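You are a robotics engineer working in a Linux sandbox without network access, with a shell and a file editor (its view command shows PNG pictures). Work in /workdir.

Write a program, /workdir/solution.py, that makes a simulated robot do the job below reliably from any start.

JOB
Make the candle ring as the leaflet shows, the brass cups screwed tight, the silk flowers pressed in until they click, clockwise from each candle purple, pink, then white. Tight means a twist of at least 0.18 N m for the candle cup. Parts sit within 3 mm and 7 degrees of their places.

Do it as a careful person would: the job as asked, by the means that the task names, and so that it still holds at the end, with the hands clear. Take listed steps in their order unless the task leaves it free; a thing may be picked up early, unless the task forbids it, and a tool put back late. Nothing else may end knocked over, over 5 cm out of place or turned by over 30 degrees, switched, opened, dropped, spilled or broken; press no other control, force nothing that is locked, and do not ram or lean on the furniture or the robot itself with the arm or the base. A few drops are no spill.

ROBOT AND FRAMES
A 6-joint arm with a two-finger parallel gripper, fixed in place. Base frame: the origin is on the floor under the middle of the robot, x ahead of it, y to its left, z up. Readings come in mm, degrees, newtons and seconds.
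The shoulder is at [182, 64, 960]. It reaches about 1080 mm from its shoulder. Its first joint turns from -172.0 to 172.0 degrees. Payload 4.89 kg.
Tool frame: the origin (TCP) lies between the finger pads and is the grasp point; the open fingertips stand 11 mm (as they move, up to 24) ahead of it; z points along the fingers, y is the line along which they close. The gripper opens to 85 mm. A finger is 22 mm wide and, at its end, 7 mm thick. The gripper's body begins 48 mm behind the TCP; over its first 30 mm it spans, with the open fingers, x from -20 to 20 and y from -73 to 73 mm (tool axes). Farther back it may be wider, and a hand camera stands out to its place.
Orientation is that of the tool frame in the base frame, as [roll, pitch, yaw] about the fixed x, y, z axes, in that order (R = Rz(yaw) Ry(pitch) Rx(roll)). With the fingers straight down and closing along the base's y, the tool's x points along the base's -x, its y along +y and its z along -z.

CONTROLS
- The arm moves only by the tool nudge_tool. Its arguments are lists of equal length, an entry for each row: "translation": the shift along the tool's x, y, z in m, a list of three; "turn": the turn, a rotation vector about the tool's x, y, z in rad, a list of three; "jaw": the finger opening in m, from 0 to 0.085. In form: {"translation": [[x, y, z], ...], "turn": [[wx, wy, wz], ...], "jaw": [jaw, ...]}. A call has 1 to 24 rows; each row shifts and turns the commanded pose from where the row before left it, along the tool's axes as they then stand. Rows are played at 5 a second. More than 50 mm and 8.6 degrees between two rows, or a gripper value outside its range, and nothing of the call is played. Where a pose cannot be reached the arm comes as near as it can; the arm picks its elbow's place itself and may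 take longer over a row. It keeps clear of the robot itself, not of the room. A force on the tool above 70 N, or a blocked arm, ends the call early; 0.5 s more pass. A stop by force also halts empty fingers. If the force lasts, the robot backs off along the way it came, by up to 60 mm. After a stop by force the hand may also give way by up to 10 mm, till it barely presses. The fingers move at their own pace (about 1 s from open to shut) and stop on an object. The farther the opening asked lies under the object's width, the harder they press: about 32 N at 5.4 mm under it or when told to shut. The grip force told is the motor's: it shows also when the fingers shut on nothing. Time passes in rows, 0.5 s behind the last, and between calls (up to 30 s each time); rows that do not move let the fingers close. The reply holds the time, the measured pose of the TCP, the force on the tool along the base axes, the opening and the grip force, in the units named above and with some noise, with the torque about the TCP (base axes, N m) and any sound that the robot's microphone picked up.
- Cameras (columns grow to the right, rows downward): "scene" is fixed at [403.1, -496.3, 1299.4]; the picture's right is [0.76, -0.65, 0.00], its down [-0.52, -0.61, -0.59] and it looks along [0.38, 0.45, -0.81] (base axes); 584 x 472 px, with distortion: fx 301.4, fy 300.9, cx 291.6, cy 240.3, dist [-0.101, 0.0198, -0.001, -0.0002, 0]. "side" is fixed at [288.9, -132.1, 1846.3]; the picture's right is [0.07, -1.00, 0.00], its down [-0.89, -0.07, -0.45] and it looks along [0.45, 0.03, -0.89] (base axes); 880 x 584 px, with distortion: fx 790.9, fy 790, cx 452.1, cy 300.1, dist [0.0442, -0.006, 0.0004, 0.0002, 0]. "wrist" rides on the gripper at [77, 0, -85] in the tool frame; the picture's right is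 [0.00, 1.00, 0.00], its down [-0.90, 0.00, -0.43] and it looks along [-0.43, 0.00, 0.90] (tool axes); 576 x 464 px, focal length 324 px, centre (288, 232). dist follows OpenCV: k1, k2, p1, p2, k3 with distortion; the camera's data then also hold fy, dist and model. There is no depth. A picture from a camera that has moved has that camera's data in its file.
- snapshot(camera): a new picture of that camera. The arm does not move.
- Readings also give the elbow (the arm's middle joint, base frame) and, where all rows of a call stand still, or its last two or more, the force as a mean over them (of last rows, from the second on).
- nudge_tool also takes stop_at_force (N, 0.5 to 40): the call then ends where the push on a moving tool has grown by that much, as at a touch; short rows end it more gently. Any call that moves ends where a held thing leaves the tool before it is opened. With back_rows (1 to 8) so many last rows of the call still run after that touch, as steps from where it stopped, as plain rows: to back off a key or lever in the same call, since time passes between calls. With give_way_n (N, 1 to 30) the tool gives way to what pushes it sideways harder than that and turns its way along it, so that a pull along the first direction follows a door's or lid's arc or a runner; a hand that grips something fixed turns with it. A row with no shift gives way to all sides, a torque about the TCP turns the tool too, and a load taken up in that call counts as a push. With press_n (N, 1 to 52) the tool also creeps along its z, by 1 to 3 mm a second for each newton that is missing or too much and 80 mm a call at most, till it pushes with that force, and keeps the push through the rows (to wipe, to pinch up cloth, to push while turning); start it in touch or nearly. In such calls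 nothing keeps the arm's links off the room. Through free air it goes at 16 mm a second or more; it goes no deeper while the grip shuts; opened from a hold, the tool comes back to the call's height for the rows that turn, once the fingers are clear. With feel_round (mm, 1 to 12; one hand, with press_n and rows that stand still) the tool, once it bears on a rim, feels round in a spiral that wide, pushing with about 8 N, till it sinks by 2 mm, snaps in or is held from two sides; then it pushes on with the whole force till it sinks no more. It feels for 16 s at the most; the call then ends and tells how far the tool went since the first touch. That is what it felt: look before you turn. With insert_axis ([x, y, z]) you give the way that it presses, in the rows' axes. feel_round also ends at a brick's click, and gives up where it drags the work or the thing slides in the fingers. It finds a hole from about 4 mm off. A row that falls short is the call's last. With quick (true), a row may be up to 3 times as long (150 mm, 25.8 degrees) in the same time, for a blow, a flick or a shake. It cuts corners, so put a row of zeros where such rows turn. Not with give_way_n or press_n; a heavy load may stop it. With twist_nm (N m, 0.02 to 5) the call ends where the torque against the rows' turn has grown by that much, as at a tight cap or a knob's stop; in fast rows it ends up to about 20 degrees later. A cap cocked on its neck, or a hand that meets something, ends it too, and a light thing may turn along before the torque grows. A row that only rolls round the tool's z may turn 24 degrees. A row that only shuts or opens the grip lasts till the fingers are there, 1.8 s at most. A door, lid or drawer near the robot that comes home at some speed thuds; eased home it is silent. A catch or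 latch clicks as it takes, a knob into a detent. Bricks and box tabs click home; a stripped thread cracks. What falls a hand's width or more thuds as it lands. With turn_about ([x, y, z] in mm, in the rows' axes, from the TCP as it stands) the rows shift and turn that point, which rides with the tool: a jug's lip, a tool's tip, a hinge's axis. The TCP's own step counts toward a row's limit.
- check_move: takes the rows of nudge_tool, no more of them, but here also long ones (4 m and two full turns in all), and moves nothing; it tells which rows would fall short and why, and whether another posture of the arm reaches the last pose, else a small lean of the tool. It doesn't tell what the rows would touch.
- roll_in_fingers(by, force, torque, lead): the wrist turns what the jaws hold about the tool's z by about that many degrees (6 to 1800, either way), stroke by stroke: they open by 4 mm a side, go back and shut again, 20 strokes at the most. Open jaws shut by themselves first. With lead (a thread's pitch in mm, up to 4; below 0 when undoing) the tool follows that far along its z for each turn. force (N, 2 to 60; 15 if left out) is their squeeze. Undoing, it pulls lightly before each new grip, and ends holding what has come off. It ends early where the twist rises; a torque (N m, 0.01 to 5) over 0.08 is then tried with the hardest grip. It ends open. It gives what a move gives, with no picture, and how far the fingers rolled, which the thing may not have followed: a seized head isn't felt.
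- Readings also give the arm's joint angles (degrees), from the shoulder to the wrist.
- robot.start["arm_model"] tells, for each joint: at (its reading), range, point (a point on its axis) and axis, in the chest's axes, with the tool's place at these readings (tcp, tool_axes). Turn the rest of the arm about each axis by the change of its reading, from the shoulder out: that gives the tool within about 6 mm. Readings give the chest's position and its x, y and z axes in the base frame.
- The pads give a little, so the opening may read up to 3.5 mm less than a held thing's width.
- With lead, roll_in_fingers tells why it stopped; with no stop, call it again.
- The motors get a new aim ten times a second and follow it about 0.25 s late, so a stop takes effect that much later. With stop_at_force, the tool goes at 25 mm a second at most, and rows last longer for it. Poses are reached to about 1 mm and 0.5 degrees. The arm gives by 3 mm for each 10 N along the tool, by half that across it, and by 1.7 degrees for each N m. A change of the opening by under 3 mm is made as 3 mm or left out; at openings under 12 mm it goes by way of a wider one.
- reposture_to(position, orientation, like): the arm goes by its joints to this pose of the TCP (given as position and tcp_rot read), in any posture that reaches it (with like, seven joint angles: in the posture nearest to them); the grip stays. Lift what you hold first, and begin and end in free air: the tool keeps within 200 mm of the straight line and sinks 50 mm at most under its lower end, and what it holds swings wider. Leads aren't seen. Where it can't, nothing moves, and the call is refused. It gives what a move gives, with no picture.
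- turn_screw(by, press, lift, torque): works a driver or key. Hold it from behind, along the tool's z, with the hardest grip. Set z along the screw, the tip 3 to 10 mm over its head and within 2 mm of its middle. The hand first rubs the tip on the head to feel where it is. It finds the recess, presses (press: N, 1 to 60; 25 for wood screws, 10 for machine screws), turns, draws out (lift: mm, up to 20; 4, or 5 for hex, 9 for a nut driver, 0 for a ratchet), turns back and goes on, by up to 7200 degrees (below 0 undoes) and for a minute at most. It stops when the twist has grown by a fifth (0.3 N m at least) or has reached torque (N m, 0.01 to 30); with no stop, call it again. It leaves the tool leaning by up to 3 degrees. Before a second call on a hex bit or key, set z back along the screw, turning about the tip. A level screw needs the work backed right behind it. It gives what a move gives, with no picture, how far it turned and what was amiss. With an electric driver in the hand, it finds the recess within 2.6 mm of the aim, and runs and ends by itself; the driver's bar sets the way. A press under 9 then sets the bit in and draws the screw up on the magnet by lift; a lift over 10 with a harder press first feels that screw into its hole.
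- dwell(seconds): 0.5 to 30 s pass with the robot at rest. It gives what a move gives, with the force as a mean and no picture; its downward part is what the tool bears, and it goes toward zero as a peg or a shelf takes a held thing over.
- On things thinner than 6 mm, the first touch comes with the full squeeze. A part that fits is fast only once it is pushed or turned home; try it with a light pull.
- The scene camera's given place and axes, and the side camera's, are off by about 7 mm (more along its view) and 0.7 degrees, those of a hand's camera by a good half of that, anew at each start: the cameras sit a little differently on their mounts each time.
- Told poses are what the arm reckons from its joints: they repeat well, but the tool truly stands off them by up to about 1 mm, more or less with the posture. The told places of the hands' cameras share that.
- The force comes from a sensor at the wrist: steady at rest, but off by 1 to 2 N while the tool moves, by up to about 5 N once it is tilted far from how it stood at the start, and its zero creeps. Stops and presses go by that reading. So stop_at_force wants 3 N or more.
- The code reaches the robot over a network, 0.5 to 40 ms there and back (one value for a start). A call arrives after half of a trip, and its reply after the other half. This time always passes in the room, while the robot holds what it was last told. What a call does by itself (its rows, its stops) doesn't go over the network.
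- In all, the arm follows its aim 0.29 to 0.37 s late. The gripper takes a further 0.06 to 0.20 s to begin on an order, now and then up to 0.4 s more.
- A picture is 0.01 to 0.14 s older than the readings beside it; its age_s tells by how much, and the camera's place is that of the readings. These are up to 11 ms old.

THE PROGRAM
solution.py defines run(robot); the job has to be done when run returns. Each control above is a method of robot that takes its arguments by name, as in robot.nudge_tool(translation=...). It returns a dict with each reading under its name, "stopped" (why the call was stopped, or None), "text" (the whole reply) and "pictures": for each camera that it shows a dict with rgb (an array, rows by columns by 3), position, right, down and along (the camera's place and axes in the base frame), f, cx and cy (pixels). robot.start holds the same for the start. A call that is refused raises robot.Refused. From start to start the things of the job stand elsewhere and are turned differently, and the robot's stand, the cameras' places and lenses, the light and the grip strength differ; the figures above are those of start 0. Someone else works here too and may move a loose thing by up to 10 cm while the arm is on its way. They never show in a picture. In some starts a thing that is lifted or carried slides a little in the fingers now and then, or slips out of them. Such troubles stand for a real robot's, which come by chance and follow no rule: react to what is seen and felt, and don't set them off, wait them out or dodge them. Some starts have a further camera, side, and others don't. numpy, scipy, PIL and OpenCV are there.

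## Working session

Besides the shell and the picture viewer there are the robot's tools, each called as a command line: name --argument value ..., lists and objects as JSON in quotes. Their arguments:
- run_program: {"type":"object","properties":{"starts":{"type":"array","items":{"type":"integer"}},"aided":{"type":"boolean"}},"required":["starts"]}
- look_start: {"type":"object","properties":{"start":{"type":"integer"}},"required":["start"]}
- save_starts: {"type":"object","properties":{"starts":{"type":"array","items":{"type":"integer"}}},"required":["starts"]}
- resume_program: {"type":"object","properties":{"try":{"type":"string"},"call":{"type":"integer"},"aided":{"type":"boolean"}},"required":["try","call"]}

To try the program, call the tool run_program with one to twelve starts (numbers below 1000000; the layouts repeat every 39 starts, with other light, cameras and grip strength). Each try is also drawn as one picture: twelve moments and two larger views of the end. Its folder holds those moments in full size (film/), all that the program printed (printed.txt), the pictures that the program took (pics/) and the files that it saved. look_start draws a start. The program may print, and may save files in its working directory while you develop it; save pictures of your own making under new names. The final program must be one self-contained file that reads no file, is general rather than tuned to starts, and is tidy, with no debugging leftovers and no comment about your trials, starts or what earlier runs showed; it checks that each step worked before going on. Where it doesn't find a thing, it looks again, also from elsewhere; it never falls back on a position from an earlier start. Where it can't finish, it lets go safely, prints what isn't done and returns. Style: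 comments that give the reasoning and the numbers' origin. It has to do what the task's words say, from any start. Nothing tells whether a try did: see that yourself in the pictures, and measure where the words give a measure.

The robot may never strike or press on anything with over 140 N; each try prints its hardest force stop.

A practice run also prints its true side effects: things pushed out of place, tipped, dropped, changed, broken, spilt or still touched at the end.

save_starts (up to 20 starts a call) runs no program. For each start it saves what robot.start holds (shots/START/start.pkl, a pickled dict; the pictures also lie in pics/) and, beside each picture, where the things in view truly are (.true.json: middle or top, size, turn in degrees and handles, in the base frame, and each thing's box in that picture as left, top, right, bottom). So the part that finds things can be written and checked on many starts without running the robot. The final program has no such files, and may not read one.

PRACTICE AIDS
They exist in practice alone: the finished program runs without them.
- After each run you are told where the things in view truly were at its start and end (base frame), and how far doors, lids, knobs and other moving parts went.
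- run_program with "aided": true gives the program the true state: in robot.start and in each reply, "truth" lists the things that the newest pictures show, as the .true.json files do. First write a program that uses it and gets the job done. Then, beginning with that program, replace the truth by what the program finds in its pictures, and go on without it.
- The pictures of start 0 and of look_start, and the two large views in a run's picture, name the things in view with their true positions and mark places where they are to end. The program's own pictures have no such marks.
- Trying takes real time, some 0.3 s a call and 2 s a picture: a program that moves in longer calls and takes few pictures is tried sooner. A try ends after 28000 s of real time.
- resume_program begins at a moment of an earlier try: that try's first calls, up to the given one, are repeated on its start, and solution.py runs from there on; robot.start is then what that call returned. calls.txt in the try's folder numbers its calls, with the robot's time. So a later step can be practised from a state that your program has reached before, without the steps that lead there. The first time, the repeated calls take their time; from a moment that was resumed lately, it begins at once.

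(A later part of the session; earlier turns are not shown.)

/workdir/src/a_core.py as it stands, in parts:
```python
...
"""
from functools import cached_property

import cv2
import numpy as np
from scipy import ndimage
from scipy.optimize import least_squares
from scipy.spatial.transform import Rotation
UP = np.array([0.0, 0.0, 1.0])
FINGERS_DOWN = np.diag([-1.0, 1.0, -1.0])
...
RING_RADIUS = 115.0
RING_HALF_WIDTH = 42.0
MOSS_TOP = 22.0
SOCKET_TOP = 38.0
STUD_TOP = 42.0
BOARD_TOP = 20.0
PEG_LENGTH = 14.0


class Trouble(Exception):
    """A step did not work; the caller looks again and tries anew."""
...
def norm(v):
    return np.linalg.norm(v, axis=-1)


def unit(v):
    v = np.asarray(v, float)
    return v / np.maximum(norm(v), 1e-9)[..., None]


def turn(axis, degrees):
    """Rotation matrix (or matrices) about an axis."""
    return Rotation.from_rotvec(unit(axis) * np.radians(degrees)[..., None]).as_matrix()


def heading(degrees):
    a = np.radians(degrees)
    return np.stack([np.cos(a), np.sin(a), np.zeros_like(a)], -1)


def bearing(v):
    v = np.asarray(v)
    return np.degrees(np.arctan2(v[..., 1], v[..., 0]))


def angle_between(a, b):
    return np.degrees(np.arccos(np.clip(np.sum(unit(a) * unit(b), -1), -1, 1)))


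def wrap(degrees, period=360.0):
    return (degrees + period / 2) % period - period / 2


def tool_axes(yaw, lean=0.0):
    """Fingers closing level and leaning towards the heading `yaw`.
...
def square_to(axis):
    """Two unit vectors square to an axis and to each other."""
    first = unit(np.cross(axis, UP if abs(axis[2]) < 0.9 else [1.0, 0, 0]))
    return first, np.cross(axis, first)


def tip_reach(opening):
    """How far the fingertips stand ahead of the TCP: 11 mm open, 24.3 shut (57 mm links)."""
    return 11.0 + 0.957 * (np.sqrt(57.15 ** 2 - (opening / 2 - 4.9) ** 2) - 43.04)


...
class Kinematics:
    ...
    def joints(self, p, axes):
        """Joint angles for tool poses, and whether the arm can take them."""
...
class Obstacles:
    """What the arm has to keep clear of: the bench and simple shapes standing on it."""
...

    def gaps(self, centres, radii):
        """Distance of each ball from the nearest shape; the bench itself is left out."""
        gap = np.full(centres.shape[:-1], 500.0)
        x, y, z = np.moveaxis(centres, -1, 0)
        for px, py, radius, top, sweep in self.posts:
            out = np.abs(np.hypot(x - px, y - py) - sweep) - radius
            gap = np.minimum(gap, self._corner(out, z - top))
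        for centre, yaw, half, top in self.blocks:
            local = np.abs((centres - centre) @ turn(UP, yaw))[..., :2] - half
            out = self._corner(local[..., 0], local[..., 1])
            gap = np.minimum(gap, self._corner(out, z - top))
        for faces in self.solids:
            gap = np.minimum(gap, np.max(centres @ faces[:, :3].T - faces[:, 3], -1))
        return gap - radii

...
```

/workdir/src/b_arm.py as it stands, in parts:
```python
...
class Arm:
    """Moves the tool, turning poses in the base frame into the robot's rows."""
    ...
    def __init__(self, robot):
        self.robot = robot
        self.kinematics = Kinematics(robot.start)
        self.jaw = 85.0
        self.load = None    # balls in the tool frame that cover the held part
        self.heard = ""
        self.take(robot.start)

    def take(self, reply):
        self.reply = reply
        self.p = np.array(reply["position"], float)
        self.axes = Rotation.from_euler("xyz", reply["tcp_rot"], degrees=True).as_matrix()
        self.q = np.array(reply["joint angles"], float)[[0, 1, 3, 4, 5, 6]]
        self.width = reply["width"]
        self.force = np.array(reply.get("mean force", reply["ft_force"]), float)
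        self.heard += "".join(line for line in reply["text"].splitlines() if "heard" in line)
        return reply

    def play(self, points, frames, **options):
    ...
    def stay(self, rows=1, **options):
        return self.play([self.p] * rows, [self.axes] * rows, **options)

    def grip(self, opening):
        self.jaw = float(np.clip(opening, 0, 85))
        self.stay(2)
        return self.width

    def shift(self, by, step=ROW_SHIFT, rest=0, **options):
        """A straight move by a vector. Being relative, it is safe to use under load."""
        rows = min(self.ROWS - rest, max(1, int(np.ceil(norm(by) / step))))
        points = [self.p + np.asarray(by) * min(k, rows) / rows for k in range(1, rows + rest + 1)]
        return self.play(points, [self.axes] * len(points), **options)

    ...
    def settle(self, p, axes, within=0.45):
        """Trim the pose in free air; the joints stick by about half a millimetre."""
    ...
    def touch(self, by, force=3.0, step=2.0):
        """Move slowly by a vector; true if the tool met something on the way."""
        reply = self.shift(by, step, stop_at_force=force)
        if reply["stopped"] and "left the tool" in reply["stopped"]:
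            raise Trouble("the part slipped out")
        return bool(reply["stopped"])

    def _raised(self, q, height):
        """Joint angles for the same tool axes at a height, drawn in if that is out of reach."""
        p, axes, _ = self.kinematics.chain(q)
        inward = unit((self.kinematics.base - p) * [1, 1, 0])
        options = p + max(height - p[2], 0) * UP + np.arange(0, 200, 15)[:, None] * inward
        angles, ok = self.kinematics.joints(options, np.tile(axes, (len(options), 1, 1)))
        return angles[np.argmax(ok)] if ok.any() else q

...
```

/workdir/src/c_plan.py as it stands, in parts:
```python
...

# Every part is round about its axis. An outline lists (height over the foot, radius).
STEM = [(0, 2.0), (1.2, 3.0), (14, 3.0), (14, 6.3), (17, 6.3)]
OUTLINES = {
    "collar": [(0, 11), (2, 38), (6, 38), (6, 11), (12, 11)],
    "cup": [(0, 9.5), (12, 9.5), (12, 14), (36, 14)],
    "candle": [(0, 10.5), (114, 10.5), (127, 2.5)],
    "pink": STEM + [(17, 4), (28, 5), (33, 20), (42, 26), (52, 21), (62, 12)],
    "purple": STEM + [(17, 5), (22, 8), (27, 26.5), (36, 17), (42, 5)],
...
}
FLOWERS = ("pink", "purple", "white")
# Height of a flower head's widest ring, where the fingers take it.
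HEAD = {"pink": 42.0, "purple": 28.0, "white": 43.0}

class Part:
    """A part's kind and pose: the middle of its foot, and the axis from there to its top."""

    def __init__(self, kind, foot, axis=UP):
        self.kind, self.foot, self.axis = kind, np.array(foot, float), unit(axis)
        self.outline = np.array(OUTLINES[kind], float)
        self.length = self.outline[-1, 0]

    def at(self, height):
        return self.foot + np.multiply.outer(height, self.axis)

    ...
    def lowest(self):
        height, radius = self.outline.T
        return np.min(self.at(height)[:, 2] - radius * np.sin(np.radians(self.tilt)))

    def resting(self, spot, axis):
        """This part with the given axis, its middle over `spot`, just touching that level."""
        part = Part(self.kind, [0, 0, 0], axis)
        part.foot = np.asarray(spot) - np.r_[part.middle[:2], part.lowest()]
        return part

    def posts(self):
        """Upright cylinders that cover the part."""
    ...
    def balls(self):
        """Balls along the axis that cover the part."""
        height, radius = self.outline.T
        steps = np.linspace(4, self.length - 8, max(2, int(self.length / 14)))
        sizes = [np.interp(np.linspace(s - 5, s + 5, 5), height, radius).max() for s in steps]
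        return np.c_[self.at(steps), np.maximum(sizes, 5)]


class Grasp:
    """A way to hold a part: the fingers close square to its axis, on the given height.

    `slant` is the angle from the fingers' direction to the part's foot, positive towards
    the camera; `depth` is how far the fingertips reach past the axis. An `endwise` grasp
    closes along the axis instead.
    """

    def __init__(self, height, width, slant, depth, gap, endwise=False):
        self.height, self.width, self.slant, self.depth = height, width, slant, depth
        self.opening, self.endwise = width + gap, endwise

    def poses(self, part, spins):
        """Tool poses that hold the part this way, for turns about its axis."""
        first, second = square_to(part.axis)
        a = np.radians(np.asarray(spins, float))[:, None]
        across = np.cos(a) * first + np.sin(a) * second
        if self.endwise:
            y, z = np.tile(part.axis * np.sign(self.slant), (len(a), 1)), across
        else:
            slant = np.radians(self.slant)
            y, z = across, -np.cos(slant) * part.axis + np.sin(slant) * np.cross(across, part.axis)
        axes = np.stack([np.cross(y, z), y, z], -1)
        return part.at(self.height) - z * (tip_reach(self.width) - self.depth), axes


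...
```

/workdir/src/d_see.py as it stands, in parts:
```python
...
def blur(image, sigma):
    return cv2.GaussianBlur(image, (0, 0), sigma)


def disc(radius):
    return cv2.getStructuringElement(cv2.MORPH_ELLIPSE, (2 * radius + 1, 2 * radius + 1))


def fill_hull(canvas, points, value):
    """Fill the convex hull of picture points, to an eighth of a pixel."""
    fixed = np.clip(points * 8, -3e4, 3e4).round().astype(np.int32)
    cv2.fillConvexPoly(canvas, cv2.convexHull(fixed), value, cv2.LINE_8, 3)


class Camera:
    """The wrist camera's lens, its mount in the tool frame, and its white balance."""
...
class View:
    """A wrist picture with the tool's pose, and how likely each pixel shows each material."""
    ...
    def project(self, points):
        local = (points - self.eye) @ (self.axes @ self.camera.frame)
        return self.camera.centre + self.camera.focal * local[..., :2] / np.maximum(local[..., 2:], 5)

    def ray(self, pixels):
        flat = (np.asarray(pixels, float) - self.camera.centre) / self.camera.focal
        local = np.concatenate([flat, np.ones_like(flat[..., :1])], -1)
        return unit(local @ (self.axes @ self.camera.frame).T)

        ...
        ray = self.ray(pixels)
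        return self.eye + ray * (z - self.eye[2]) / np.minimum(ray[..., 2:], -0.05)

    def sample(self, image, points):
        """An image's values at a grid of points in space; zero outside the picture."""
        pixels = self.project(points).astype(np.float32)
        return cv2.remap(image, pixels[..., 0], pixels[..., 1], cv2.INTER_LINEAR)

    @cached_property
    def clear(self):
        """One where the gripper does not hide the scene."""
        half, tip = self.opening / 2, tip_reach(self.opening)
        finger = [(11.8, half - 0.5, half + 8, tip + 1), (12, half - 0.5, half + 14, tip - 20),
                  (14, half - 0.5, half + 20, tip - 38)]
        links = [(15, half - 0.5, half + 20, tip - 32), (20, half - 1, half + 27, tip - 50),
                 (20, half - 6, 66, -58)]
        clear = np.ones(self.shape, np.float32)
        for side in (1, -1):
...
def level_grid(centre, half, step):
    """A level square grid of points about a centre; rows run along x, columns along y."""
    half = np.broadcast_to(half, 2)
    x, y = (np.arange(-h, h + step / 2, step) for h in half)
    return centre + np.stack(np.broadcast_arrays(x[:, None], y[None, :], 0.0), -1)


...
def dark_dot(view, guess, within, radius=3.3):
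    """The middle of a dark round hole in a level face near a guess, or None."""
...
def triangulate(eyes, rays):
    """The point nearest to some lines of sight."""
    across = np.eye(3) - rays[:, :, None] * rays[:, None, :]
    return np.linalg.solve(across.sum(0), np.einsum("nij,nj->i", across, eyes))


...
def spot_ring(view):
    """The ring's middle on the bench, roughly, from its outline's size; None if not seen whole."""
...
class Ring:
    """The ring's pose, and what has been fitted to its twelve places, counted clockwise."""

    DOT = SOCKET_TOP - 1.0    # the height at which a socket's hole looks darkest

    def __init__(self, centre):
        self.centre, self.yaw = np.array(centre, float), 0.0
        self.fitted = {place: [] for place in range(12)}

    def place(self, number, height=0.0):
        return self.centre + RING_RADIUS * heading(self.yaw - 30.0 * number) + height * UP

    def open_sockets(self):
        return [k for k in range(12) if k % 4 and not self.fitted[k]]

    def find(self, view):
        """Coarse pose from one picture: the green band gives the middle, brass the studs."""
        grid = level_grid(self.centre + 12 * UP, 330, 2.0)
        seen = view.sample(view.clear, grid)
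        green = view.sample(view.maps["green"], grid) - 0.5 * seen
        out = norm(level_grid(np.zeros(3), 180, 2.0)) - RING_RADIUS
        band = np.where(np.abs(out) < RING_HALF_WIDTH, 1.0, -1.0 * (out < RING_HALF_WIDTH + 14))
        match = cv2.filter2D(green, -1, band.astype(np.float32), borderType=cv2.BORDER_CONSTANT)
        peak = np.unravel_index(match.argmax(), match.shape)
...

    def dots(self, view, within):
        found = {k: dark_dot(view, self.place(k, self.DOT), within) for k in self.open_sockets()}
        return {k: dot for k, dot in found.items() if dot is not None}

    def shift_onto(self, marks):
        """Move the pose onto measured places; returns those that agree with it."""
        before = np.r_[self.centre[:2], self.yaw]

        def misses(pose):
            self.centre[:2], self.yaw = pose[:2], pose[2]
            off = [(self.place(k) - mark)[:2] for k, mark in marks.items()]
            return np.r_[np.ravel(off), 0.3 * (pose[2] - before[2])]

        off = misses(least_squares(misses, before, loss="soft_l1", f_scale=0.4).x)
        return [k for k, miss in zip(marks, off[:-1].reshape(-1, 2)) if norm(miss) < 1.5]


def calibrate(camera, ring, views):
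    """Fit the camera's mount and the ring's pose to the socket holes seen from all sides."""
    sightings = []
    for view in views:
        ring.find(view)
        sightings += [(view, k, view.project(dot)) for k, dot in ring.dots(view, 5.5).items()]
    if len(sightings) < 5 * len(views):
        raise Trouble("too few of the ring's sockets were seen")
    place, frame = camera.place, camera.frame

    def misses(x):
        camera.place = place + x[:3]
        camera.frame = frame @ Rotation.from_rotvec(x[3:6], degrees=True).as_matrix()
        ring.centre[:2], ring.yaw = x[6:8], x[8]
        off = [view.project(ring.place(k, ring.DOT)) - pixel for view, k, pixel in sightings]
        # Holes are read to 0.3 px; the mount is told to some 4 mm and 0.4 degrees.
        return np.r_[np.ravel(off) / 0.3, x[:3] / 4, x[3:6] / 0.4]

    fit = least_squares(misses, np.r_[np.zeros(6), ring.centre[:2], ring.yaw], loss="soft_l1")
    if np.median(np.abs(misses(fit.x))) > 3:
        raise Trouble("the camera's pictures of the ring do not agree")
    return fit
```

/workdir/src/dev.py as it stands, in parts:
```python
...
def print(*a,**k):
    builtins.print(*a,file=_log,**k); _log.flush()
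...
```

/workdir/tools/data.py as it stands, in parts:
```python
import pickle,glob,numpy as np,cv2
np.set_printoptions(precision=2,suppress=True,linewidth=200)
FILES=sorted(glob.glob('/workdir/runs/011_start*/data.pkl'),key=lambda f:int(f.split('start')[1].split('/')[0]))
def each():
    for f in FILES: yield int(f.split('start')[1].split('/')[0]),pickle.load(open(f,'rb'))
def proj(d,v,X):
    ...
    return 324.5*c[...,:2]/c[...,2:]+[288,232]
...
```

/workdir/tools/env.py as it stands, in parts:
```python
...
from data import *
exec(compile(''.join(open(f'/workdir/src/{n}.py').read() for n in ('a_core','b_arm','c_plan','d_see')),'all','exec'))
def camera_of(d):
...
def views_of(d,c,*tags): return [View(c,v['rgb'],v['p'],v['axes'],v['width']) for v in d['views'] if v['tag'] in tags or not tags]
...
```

```bash
cd /workdir
sed -i 's/DOT = SOCKET_TOP - 1.0 /DOT = SOCKET_TOP - 0.5 /' src/d_see.py
python - <<'EOF'
s=open('src/c_plan.py').read()
a=s.index('# Every part is round'); b=s.index('FLOWERS = (')
s=s[:a]+'''# Every part is round about its axis, and made of convex pieces: each a material
# and a list of (height over the foot, radius).
STEM = [("green", [(0, 1.5), (1.5, 3), (14, 3)]), ("green", [(14, 6.2), (17, 6.2)])]
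PIECES = {
    "collar": [("green", [(2, 33), (5, 33)]), ("green", [(0, 11), (12, 11)])],
    "cup": [("brass", [(0, 9.5), (12, 9.5)]), ("brass", [(12, 14), (36, 14)])],
    "candle": [("wax", [(0, 10.5), (114, 10.5), (127, 2.5)])],
    "pink": STEM + [("green", [(17, 3), (28, 5)]),
                    ("pink", [(28, 8), (33, 20), (42, 25), (52, 21), (62, 12)])],
    "purple": STEM + [("green", [(17, 3), (22, 5)]),
                      ("purple", [(22, 8), (27, 23), (36, 17), (42, 5)])],
    "white": STEM + [("green", [(17, 6), (36, 7)]),
                     ("white", [(36, 8), (42, 25), (48, 24.5), (58, 17), (70.7, 4)])],
}
'''+s[b:]
s=s.replace("""        self.outline = np.array(OUTLINES[kind], float)
        self.length = self.outline[-1, 0]""","""        self.outline = np.array([point for _, piece in PIECES[kind] for point in piece], float)
        self.length = self.outline[:, 0].max()""")
open('src/c_plan.py','w').write(s)
EOF
cat > src/e_find.py <<'EOF'


# ------------------------------------------------------------ finding parts

class Silhouette:
    """Scores poses of one kind of part by how its drawn outline matches some pictures.

    A pixel inside the outline counts for the pose if it shows the piece's material and
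    against it if not. The same material in a band just outside counts against it too,
    so that nothing fits into a larger thing of its colour.
    """

    BAND = 3.0
    STEM_WEIGHT = 3.0    # a stem is small but tells which way its flower points

    def __init__(self, kind, views, hidden_below=-np.inf):
        self.kind, self.views, self.hidden_below = kind, views, hidden_below
        materials = list(dict.fromkeys(material for material, _ in PIECES[kind]))
        weights = [self.STEM_WEIGHT, 1.0] if kind in FLOWERS else [1.0]
        # Layer 0 is empty; each material then has one layer for its band and one for its inside.
        self.layers = [np.stack([0 * view.clear] + [
            weight * image for material, weight in zip(materials, weights)
            for image in (-view.maps[material], 2 * view.maps[material] - view.clear)])
            for view in views]
        self.worth = np.r_[0, np.ravel([(0, weight) for weight in weights])]
        circle = heading(np.arange(0, 360, 22.5))
        self.shapes = []    # layer, points in the part's frame
        for grow in (self.BAND, 0.0):
            for material, piece in PIECES[kind]:
                height, radius = np.array(piece, float).T
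                height[[0, -1]] += -grow, grow
                points = (radius + grow)[:, None, None] * 1.01 * circle + height[:, None, None] * UP
                self.shapes.append((2 * materials.index(material) + 1 + (grow == 0),
                                    points.reshape(-1, 3)))
        self.points = np.vstack([points for _, points in self.shapes])
        self.cuts = np.cumsum([len(points) for _, points in self.shapes])[:-1]

    def draw(self, part, view):
        """The layers' numbers in a window of the picture, and that window."""
        points = part.foot + self.points @ np.array([*square_to(part.axis), part.axis])
        points[:, 2] = np.maximum(points[:, 2], self.hidden_below)
        pixels = view.project(points)
        low = np.clip(np.floor(pixels.min(0)), 0, view.shape[::-1]).astype(int)
        high = np.clip(np.ceil(pixels.max(0)) + 1, 0, view.shape[::-1]).astype(int)
        canvas = np.zeros(np.maximum(high - low, 0)[::-1], np.uint8)
        if canvas.size:
            shapes = list(zip([layer for layer, _ in self.shapes], np.split(pixels - low, self.cuts)))
            count = len(shapes) // 2
            nearest_last = 1 if (view.eye - part.middle) @ part.axis > 0 else -1
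            for layer, hull in shapes[:count] + shapes[count:][::nearest_last]:
                fill_hull(canvas, hull, layer)
        return canvas, np.s_[low[1]:high[1], low[0]:high[0]]

    def score(self, part):
        total = 0.0
        for view, layers in zip(self.views, self.layers):
            canvas, window = self.draw(part, view)
            for layer in range(1, len(layers) if canvas.size else 0):
                total += layers[layer][window][canvas == layer].sum()
        return total

    def match(self, part):
        """The score as a share of the best possible, for each picture."""
        shares = []
        for view, layers in zip(self.views, self.layers):
            canvas, window = self.draw(part, view)
            got = sum(layers[layer][window][canvas == layer].sum() for layer in range(len(layers)))
            shares.append(got / max((self.worth[canvas] * view.clear[window]).sum(), 30))
        return np.array(shares)

    def climb(self, pose, start, steps, halvings=4, cost=lambda x: 0.0):
        """Pattern search over the numbers that `pose` turns into a part; (score, part)."""
        x, steps = np.array(start, float), np.diag(np.array(steps, float))
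        best = self.score(pose(x)) - cost(x)
        for _ in range(halvings):
            for _ in range(12):
                before = best
                for step in steps:
                    for trial in (x + step, x - step):
                        score = self.score(pose(trial)) - cost(trial)
                        if score > best:
                            x, best = trial, score
                            break
                if best == before:
                    break
            steps = steps / 2
        return best, pose(x)


def tilted(tilt, yaw):
    return np.sin(np.radians(tilt)) * heading(yaw) + np.cos(np.radians(tilt)) * UP


class Bench:
    """What stands on the bench: the loose parts, their wooden holders and the leaflet."""

    def __init__(self, ring):
        self.ring = ring
        self.parts, self.holders, self.leaflet = [], [], None

    @property
    def level(self):
        return self.ring.centre[2]

    def holder_under(self, spot):
        """The top of the holder at a spot, or None."""
        for centre, yaw, half, top in self.holders:
            if np.all(np.abs((spot - centre) @ turn(UP, yaw))[:2] < half - 6):
                return top
        return None

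    def fit(self, kind, spot, views, halvings=4):
        """The resting pose near a spot that best matches the pictures; (matches, part)."""
        holder = self.holder_under(spot)
        floor = self.level if holder is None else holder
        model = Silhouette(kind, views, floor)
        blank = Part(kind, spot)
        sunk = 0.0 if holder is None else SUNK.get(kind, 0.0)

        def standing(x):
            return Part(kind, [x[0], x[1], floor - sunk])

        def leaning(x):
            return blank.resting([x[0], x[1], floor], tilted(x[3] if len(x) > 3 else tilt, x[2]))

        fits = [model.climb(standing, spot[:2], (4, 4), halvings)]
        for tilt in REST_TILTS[kind]:
            starts = [np.r_[spot[:2], yaw] for yaw in range(0, 360 if tilt < 180 else 1, 20)]
            starts.sort(key=lambda x: -model.score(leaning(x)))
            # A cup's two ends look alike until it is well centred, so try it both ways round.
            for start in [starts[0]] + [starts[0] + [0, 0, 180]] * (kind == "cup" and tilt < 180):
                if kind in FLOWERS:
                    score, part = model.climb(leaning, np.r_[start, tilt], (4, 4, 12, 10), halvings)
                else:
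                    score, part = model.climb(leaning, start, (4, 4, 12), halvings)
                if kind not in FLOWERS or part.tilt > 40:
                    fits.append((score - 0.03 * abs(score), part))
        part = max(fits, key=lambda fit: fit[0])[1]
        return model.match(part), part

    def in_sight(self, views, grid):
        """For each picture, where on a grid the fingers and the leaflet leave the view free."""
        sights = [view.sample(view.clear, grid) for view in views]
        if self.leaflet is not None:
            front, sides = self.leaflet[0], self.leaflet[1:]
            behind = grid @ front[:3] - front[3]
            for view, sight in zip(views, sights):
                ahead = view.eye @ front[:3] - front[3]
                cross = view.eye + (grid - view.eye) * (ahead / (ahead - np.minimum(behind, 0)))[..., None]
                sight *= (behind > 0) | ((cross @ sides[:, :3].T - sides[:, 3]).max(-1) > -8)
        return sights

    def spots(self, kind, views, centre, half):
        """Where patches of a kind's colour and size show in all pictures, the clearest first."""
        step = 2.5
        material = PIECES[kind][-1][0]
        found = []
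        for heights, radius in PATCHES[kind]:
            shown = []
            for height in heights:
                grid = level_grid(np.r_[centre[:2], self.level + height], half, step)
                sights = self.in_sight(views, grid)
                maps = [view.sample(view.maps[material], grid) for view in views]
                shown.append(sum(a * b for a, b in zip(maps, sights)) / (sum(sights) + 0.2))
            shown = np.min(shown, 0).astype(np.float32)
            patch = blur(shown, 0.6 * radius / step) - blur(shown, 1.5 * radius / step)
            peaks = (patch == cv2.dilate(patch, disc(int(24 / step)))) & (patch > 0.1)
            found += zip(patch[peaks], grid[peaks])
        return [spot for _, spot in sorted(found, key=lambda pair: -pair[0])]

    def best_views(self, views, spot, count=3):
        """The nearest pictures that show the surroundings of a spot."""
        grid = level_grid(spot, 25, 12.5)
        clear = [view for view, sight in zip(views, self.in_sight(views, grid)) if sight.mean() > 0.9]
        return sorted(clear, key=lambda view: norm(view.eye - spot))[:count]

    def find_holders(self, views):
        step = 2.5
        self.holders = []
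        for top, areas in ((BOARD_TOP, (2.5e4, 7e4)), (STAND_TOP, (6e3, 2e4))):
            grid = level_grid(self.ring.centre + [60, 0, top], (340, 700), step)
            wood, bare = 0.0, 0.0
            for view, sight in zip(views, self.in_sight(views, grid)):
                covered = sum(view.maps[name] for name in ("wax",) + FLOWERS)
                wood = wood + view.sample(view.maps["wood"], grid) * sight
                bare = bare + view.sample(np.clip(1 - covered - view.maps["wood"], 0, 1), grid) * sight
            mask = cv2.morphologyEx((wood > 2 * bare + 0.3).astype(np.uint8), cv2.MORPH_OPEN, disc(2))
            mask = cv2.morphologyEx(mask, cv2.MORPH_CLOSE, disc(3))
            for outline in cv2.findContours(mask, cv2.RETR_EXTERNAL, cv2.CHAIN_APPROX_NONE)[0]:
                points = grid[outline[:, 0, 1], outline[:, 0, 0], :2].astype(np.float32)
                centre, size, yaw = cv2.minAreaRect(points)
                if areas[0] < size[0] * size[1] < areas[1]:
                    self.holders.append((np.r_[centre, 0], yaw, np.array(size) / 2 + 1,
                                         self.level + top))

    def find_leaflet(self, views):
        """Triangulate print that several pictures show, and box in the sheet that it lies on."""
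        sift = cv2.SIFT_create(contrastThreshold=0.02)
        marks = [sift.detectAndCompute(cv2.cvtColor(view.rgb, cv2.COLOR_RGB2GRAY),
                                       (view.clear > 0).astype(np.uint8)) for view in views]
        points = []
        for i, j in combinations(range(len(views)), 2):
            eyes = np.array([views[i].eye, views[j].eye])
            if not 60 < norm(eyes[0] - eyes[1]) < 330 or not (marks[i][0] and marks[j][0]):
                continue
            for pair in cv2.BFMatcher(crossCheck=True).match(marks[i][1], marks[j][1]):
                rays = np.array([views[i].ray(marks[i][0][pair.queryIdx].pt),
                                 views[j].ray(marks[j][0][pair.trainIdx].pt)])
                if angle_between(*rays) > 8:
                    point = triangulate(eyes, rays)
                    if angle_between(point - eyes, rays).max() < 0.2:
                        points.append(point)
        points = np.reshape(points, (-1, 3))
        offset = points - self.ring.centre
        points = points[(offset[:, 0] > 100) & (offset[:, 2] > 15) & (norm(offset) < 700)]
        if len(points) < 25:
            return
        trios = points[np.random.default_rng(0).integers(len(points), size=(600, 3))]
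        normals = unit(np.cross(trios[:, 1] - trios[:, 0], trios[:, 2] - trios[:, 0]))
        near = np.abs(np.einsum("nk,nmk->nm", normals, points - trios[:, :1])) < 3
        upright = (np.abs(normals[:, 2]) < 0.8) & (norm(normals) > 0.5)
        sheet = points[near[np.argmax(near.sum(1) * upright)]]
        if len(sheet) < 25:
            return
        middle = sheet.mean(0)
        normal = np.linalg.svd(sheet - middle, full_matrices=False)[2][2]
        normal *= np.sign((views[0].eye - middle) @ normal)
        along = unit(np.cross(UP, normal))
        sheet = sheet[np.abs((sheet - middle) @ along) < 230]
        # The print stops some 20 mm short of the sheet's edges.
        self.leaflet = np.array([np.r_[normal, normal @ middle + 2]] + [
            np.r_[way, (sheet @ way).max() + 24] for way in (along, -along, UP)])
        return sheet

    def survey(self, views, missing):
        """Find the holders and, of each kind, as many loose parts as are still missing."""
        self.find_holders(views)
        self.parts = []
        for kind, count in missing.items():
            found = []
            spots = self.spots(kind, views, self.ring.centre + [60, 0, 0], (330, 660)) if count else []
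            for spot in [spot for spot in spots if not self.on_ring(kind, spot)][:count + 3]:
                chosen = self.best_views(views, spot)
                if chosen:
                    matches, part = self.fit(kind, spot, chosen, halvings=2)
                    found.append((matches.mean(), part))
            self.found = getattr(self, "found", {})
            self.found[kind] = found
            taken = []
            for match, part in sorted(found, key=lambda pair: -pair[0]):
                if match > 0.1 and all(norm(part.middle - other.middle) > 24 for other in taken):
                    taken.append(part)
            self.parts += taken[:count]

    def on_ring(self, kind, spot):
        return abs(norm((spot - self.ring.centre)[:2]) - RING_RADIUS) < RING_HALF_WIDTH
EOF
python - <<'EOF'
s=open('src/c_plan.py').read()
s=s.replace('''

class Part:''','''# How far a part reaches down into its wooden holder.
SUNK = {"candle": STAND_TOP - 8.0, **dict.fromkeys(FLOWERS, PEG_LENGTH)}
# The tilts, other than upright, at which a part can come to rest.
REST_TILTS = {"collar": (), "cup": (90, 180), "candle": (90,), "pink": (60, 110),
              "purple": (50, 150), "white": (60, 140)}
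# The heights and the radius of the patches of colour that give a loose part away.
PATCHES = {"collar": [((5,), 30)], "cup": [((15,), 15)], "candle": [((55, 80, 105), 12), ((10,), 12)],
           "pink": [((45,), 24)], "purple": [((32,), 22)], "white": [((55,), 22), ((25,), 22)]}


class Part:''',1).replace('43.0}\n\n# How','43.0}\n# How').replace('43.0}\n\n','43.0}\n').replace('43.0}# How','43.0}\n# How')
open('src/c_plan.py','w').write(s)
s=open('src/a_core.py').read()
s=s.replace("BOARD_TOP = 20.0\n","BOARD_TOP = 20.0\nSTAND_TOP = 32.0\n").replace("from functools import cached_property\n","from functools import cached_property\nfrom itertools import combinations\n")
open('src/a_core.py','w').write(s)
s=open('tools/env.py').read()
s=s.replace("'d_see')","'d_see','e_find')")
s+='''
NAME=dict(collar='collar',cup='cup',candle='dinner',pink='rose',purple='chrys')
def setup(d):
    c=camera_of(d); T=[t for t in d['truth'] if 'ring' in t['name']][0]; r=Ring(np.array(T['centre'],float)-[0,0,21])
    v=views_of(d,c,'ring')[0]; g=np.mean([v.sample(v.rgb.astype(np.float32),level_grid(r.centre,25,2)).mean((0,1)) for v in views_of(d,c,'ring')],0); c.grey=g/g[1]
    calibrate(c,r,views_of(d,c,'ring')); return c,r
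'''
open('tools/env.py','w').write(s)
EOF
cat > /tmp/t.py <<'EOF'
exec(open('/workdir/tools/env.py').read())
import time
for s,d in each():
    c,r=setup(d); b=Bench(r); V=views_of(d,c,'near')+views_of(d,c,'far')[1:3]
    t0=time.time(); sh=b.find_leaflet(V); L=b.leaflet; t1=time.time()
    print(s,'leaflet',len(sh),'n',L[0,:3],'w',(L[1,3]+L[2,3]).round(),'top',L[3,3].round(),'mid',(sh.mean(0)-r.centre).round(),round(t1-t0,1))
    b.survey(V,dict.fromkeys(PIECES,3)); print('   t',round(time.time()-t1,1),'holders',[(round(h[1]),(2*h[2]).round().tolist()) for h in b.holders])
    for k,f in b.found.items():
        T=[t for t in d['truth'] if NAME.get(k,'zz') in t['name']]; out=[]
        for m,p in sorted(f,key=lambda x:-x[0]):
            e=''
            if T:
                t=min(T,key=lambda t:norm(np.array(t['centre'][:2])-p.middle[:2])); e='%.0f'%norm(np.array(t['centre'][:2])-p.middle[:2])
                if k=='cup' and p.tilt==90: e+='/%.0f'%wrap(bearing(-p.axis)-t['yaw'])
            out.append('%.2f t%.0f e%s'%(m,p.tilt,e))
        print('     ',k,' | '.join(out))
    if s>=11: break
EOF
python /tmp/t.py
```

```text
2 leaflet 462 n [-0.85 -0.18  0.5 ] w 473.0 top 1009.0 mid [317.  27. 116.] 1.3
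   t 3.4 holders [(2, [214.0, 215.0]), (90, [222.0, 77.0])]
      collar 0.19 t0 e3 | 0.18 t0 e2 | 0.00 t0 e3
      cup 0.50 t90 e2/-4 | 0.48 t90 e1/-3 | 0.29 t90 e1/14
      candle 0.62 t0 e2 | 0.60 t0 e2 | 0.55 t0 e1 | -0.00 t0 e635 | -0.18 t0 e716 | -0.37 t90 e75
      pink 0.79 t0 e0 | 0.61 t0 e1 | 0.54 t0 e0
      purple 0.63 t0 e2 | 0.61 t0 e4 | 0.55 t0 e3
      white 0.34 t50 e | 0.33 t50 e | 0.17 t0 e | 0.17 t0 e | 0.05 t0 e
7 leaflet 95 n [-0.85  0.14  0.5 ] w 440.0 top 1025.0 mid [346. -56. 162.] 0.7
   t 3.5 holders [(88, [214.0, 215.0]), (90, [224.0, 77.0])]
      collar 0.18 t0 e3 | 0.17 t0 e2 | -0.05 t0 e9 | -0.67 t0 e705
      cup 0.53 t90 e5/-1 | 0.51 t90 e3/0 | 0.31 t90 e7/-11
      candle 0.61 t0 e2 | 0.59 t0 e2 | 0.59 t0 e3 | 0.08 t0 e655 | -0.26 t90 e62 | -0.30 t90 e78
      pink 0.70 t0 e1 | 0.55 t0 e3 | 0.49 t0 e1
      purple 0.56 t0 e3 | 0.49 t0 e3 | 0.48 t0 e2
      white 0.64 t140 e | 0.42 t0 e | 0.40 t0 e | 0.39 t0 e | 0.38 t0 e
11 leaflet 526 n [-0.86 -0.09  0.5 ] w 466.0 top 1022.0 mid [317. -37. 118.] 0.8
   t 3.6 holders [(1, [215.0, 216.0]), (5, [76.0, 227.0])]
      collar 0.18 t0 e1 | 0.17 t0 e2 | 0.17 t0 e2 | -0.70 t0 e748 | -0.74 t0 e671
      cup 0.53 t90 e1/-3 | 0.38 t0 e2 | 0.22 t90 e1/-2
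      candle 0.58 t0 e2 | 0.58 t0 e1 | 0.54 t0 e3 | -0.23 t90 e65 | -0.36 t0 e680 | -0.62 t0 e733
      pink 0.81 t0 e0 | 0.76 t0 e2 | 0.39 t0 e1
      purple 0.50 t0 e7 | 0.46 t0 e4 | 0.42 t0 e7
      white 0.57 t115 e | 0.55 t130 e | 0.43 t150 e | 0.09 t0 e | 0.09 t0 e
```

```bash
cd /workdir && python - <<'EOF'
s=open('src/c_plan.py').read()
a=s.index('class Grasp:')
s=s[:a].rstrip()+'''

    def seen_from(self, p, axes):
        """This part in the frame of a tool pose."""
        return Part(self.kind, (self.foot - p) @ axes, self.axis @ axes)

    def carried_to(self, p, axes):
        """Where this part, given in the tool frame, is at a tool pose."""
        return Part(self.kind, p + axes @ self.foot, axes @ self.axis)


def tilted(tilt, yaw):
    return np.sin(np.radians(tilt)) * heading(yaw) + np.cos(np.radians(tilt)) * UP


class Grasp:
    """A way to hold a part: the fingers close square to its axis, at a height over its foot.

    `slant` is the angle from the fingers' direction to the part's foot, positive towards
    the camera. The fingertips reach `depth` past the axis, which lies `aside` of their
    middle. An `endwise` grasp closes along the axis. `part` is the part in the tool frame.
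    """

    def __init__(self, kind, height, width, slant, depth, gap, aside=0.0, endwise=False):
        self.width, self.opening = width, width + gap
        axis = heading(slant) if endwise else -tilted(slant, 0.0)
        self.part = Part(kind, [aside, 0, tip_reach(width) - depth] - height * axis, axis)


def both_ways(slants):
    return [sign * slant for slant in slants for sign in ((1, -1) if slant % 180 else (1,))]


def final_grasps(kind):
    """Grasps that bring a part to its place, the best first."""
    if kind in FLOWERS:
        # At a slant, so that the camera sees the peg under the head.
        return [Grasp(kind, HEAD[kind], 52.5, slant, 11, 15) for slant in (30, 36, 42, 48, 54, 24)]
    if kind == "candle":
        return [Grasp(kind, 98, 21, slant, 8, 18) for slant in both_ways((0, 15, 30, 42, 54))]
    if kind == "cup":
        # Straight, since the wrist has to screw it on.
        return [Grasp(kind, 26, 28, 0, 10, 14)]
    # The hub stands 4 mm over the leaves; leaning fingers take it with their lowest corners.
    return [Grasp(kind, 8.6 + 0.04 * abs(slant), 22, slant, 0, 12, aside=8.5 * np.sign(slant))
            for slant in both_ways((0, 7, 14, 21, 28))]


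def side_grasps(kind):
    """Grasps for moving or turning a part on the bench."""
    if kind == "cup":
        return ([Grasp(kind, 24, 28, slant, 5, 12) for slant in both_ways(range(0, 181, 6))]
                + [Grasp(kind, 18, 36, slant, 5, 14, endwise=True) for slant in (90, -90)])
    if kind == "collar":
        return final_grasps(kind)
    if kind == "candle":
        return [Grasp(kind, 70, 21, slant, 5, 14) for slant in both_ways(range(30, 131, 10))]
    grasps = [Grasp(kind, HEAD[kind], 52.5, slant, 8, 15) for slant in both_ways(range(0, 181, 10))]
    if kind == "white":
        # Its long calyx is easier to get at than a head that rests on the bench.
        grasps += [Grasp(kind, 17, 12.5, slant, 5, 18) for slant in both_ways(range(90, 151, 6))]
    return grasps


def rest_axes(kind):
    """The ways in which a part can be set down on the bench so that it stays."""
    if kind == "collar":
        return [UP]
    # A flower lies on its peg and the rim of its head.
    tilt = 90 - np.degrees(np.arctan2(23, HEAD[kind])) if kind in FLOWERS else 90.0
    return [UP] * (kind == "cup") + [tilted(tilt, yaw) for yaw in range(0, 360, 30)]


# ---------------------------------------------------------------- planning

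Stance = namedtuple("Stance", "room p axes")    # a tool pose and its clearance


class Planner:
    """Chooses grasps, places and viewpoints by reach and clearance."""

    SPINS = np.arange(0, 360, 7.5)
    BACK = 45.0      # the hand comes in from this far back along its fingers
    LIFT = 35.0      # and takes a part straight up by this much
    ENOUGH = 14.0    # more clearance than this earns little
    LEAST = 1.0

    def __init__(self, arm):
        self.arm, self.kinematics = arm, arm.kinematics

    def rate(self, p, axes, opening, obstacles):
        """Least clearance at poses, on the way in to them and on the way up; -inf out of reach."""
        rating = np.full(len(p), -np.inf)
        z = axes[..., 2]
        stops = np.stack([p, p - z * self.BACK / 2, p - z * self.BACK, p + self.LIFT * UP], 1)
        q, ok = self.kinematics.joints(stops, np.repeat(axes[:, None], 4, 1))
        ok = ok.all(1) & (np.ptp(q[..., 5], axis=1) < 90) & (z[:, 2] < -0.4)
        if ok.any():
            rating[ok] = obstacles.room(self.kinematics, q[ok], opening).min(1)
        return rating

    def stance(self, held, part, opening, obstacles, like=None):
        """The best tool pose that has a held part (tool frame) at a part's pose.

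        Only the turn about the part's axis is free; with `like` it is the one nearest
        to those tool axes.
        """
        own, target = (np.column_stack([*square_to(x.axis), x.axis]) for x in (held, part))
        axes = turn(part.axis, self.SPINS) @ target @ own.T
        if like is not None:
            alike = np.einsum("nij,ij->n", axes, like).argmax()
            axes = turn(part.axis, np.arange(-4, 4.1, 0.25)) @ axes[alike]
            axes = axes[[np.einsum("nij,ij->n", axes, like).argmax()]]
        p = part.foot - axes @ held.foot
        room = self.rate(p, axes, opening, obstacles)
        # Among roomy poses prefer level fingers, an upright hand and little wrist travel.
        roll = self.kinematics.joints(p, axes)[0][:, 5]
        merit = (np.minimum(room, self.ENOUGH) + 0.1 * np.minimum(room, 40)
                 - 8 * np.abs(axes[:, 2, 1]) - 2 * axes[:, 2, 2]
                 - 0.004 * np.abs(roll - self.arm.q[5]))
        k = np.argmax(merit)
        return Stance(room[k], p[k], axes[k])

    def direct(self, part, target, obstacles):
        """(clearance, grasp) of the best grasp that takes a part and brings it to its place."""
        best = (-np.inf, None)
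        for grasp in final_grasps(part.kind):
            room = self.stance(grasp.part, part, grasp.opening, obstacles).room
            if room > best[0]:
                room = min(room, self.stance(grasp.part, target, grasp.opening, obstacles).room)
            # A grasp farther down the list has to be clearly roomier.
            if room > best[0] + 2 or room >= self.LEAST > best[0]:
                best = (room, grasp)
            if best[0] >= self.ENOUGH / 2:
                break
        return best

    def regrasp(self, part, target, stations, obstacles):
        """(grasp, resting pose) that leaves a part better placed for the next grasp."""
        rated = [(self.stance(grasp.part, part, grasp.opening, obstacles).room, grasp)
                 for grasp in side_grasps(part.kind)]
        rated = sorted((pair for pair in rated if pair[0] >= self.LEAST), key=lambda pair: -pair[0])
        rests = [part.resting(spot, axis) for spot in stations for axis in rest_axes(part.kind)]
        best, best_merit = None, -np.inf
        for rest in rests:
            onward = self.direct(rest, target, obstacles)[0]
            # A pose that still needs another regrasp is a last resort.
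            worth = min(onward, self.ENOUGH) if onward >= self.LEAST else -30.0
            for take, grasp in rated:
                if worth + 2 * min(take, self.ENOUGH) <= best_merit:
                    break
                put = self.stance(grasp.part, rest, grasp.opening, obstacles)
                merit = worth + 2 * min(take, put.room, self.ENOUGH) - 20 * abs(put.axes[2, 1])
                if put.room >= self.LEAST and merit > best_merit:
                    best, best_merit = (grasp, rest), merit
            if best_merit > 2.8 * self.ENOUGH:
                break
        if best is None:
            raise Trouble("no room to take the %s" % part.kind)
        return best

    def viewpoint(self, target, eye, line, distance, obstacles, slope, yaws=None, unlike=()):
        """A tool pose whose camera, at `eye`, has a target along `line` (both in the tool frame).

        It looks down at about `slope` from the vertical, past the obstacles, and from
        another side than the directions in `unlike`.
        """
        yaws = np.arange(0, 360, 15) if yaws is None else yaws
        yaw, lean, far = (grid.ravel() for grid in np.meshgrid(
            yaws, np.arange(-55, 46, 5), distance * np.array([1, 1.25, 1.6])))
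        axes = tool_axes(yaw, lean)
        sight = axes @ line
        p = target - axes @ eye - far[:, None] * sight
        q, ok = self.kinematics.joints(p, axes)
        ok &= np.abs(angle_between(sight, -UP) - slope) < 26
        if not ok.any():
            raise Trouble("no viewpoint within reach")
        p, axes, sight, q, far = p[ok], axes[ok], sight[ok], q[ok], far[ok]
        room = obstacles.room(self.kinematics, q, self.arm.jaw, self.arm.load)
        beam = target - np.arange(25, 150, 12)[:, None] * sight[:, None]
        merit = (5 * np.minimum(room, 25) + 1.5 * np.minimum(obstacles.gaps(beam, 0).min(1), 25)
                 - np.abs(angle_between(sight, -UP) - slope) - 50 * far / distance
                 - 0.06 * np.abs(q - self.arm.q).max(1))
        for other in unlike:
            merit += 1.5 * np.minimum(angle_between(sight, other), 50)
        k = np.argmax(merit)
        if room[k] < 10:
            raise Trouble("no free viewpoint")
        return p[k], axes[k]
'''
open('src/c_plan.py','w').write(s)

s=open('src/a_core.py').read()
s=s.replace("from functools import","from collections import namedtuple\nfrom functools import").replace("from scipy import ndimage\n","")
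open('src/a_core.py','w').write(s)

s=open('src/e_find.py').read()
a=s.index('def tilted('); b=s.index('class Bench:')
s=s[:a]+s[b:]
a=s.index('        # Layer 0 is empty'); b=s.index('        circle = heading')
s=s[:a]+'''        # A collar's leaves fill little of its outline. Things that may stand in front of
        # the part count neither way.
        fill = 0.3 if kind == "collar" else 0.5
        screens = {"wax", *FLOWERS, *["wood"] * (kind in ("collar", "cup"))} - set(materials)
        # Layer 0 is empty; each material then has one layer for its band and one for its inside.
        self.layers, self.open = [], []
        for view in views:
            self.open.append(np.maximum(view.clear - sum(view.maps[name] for name in screens), 0))
            layers = [0 * view.clear]
            for material, weight in zip(materials, weights):
                shown = view.maps[material]
                inside = (shown - fill * np.maximum(self.open[-1], shown)) / (1 - fill)
                layers += [-weight * shown, weight * inside]
            self.layers.append(layers)
        self.worth = np.r_[0, np.ravel([(0, weight) for weight in weights])]
'''+s[b:]
s=s.replace('''        for view, layers in zip(self.views, self.layers):
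            canvas, window = self.draw(part, view)
            got = sum(layers[layer][window][canvas == layer].sum() for layer in range(len(layers)))
            shares.append(got / max((self.worth[canvas] * view.clear[window]).sum(), 30))''','''        for view, layers, unscreened in zip(self.views, self.layers, self.open):
            canvas, window = self.draw(part, view)
            got = sum(layers[layer][window][canvas == layer].sum() for layer in range(len(layers)))
            worth = self.worth[canvas]
            shares.append(got / max((worth * unscreened[window]).sum(), 0.4 * worth.sum(), 30))''')
a=s.index('    def holder_under('); b=s.index('        def standing(x):')
s=s[:a]+'''    def floor(self, spot):
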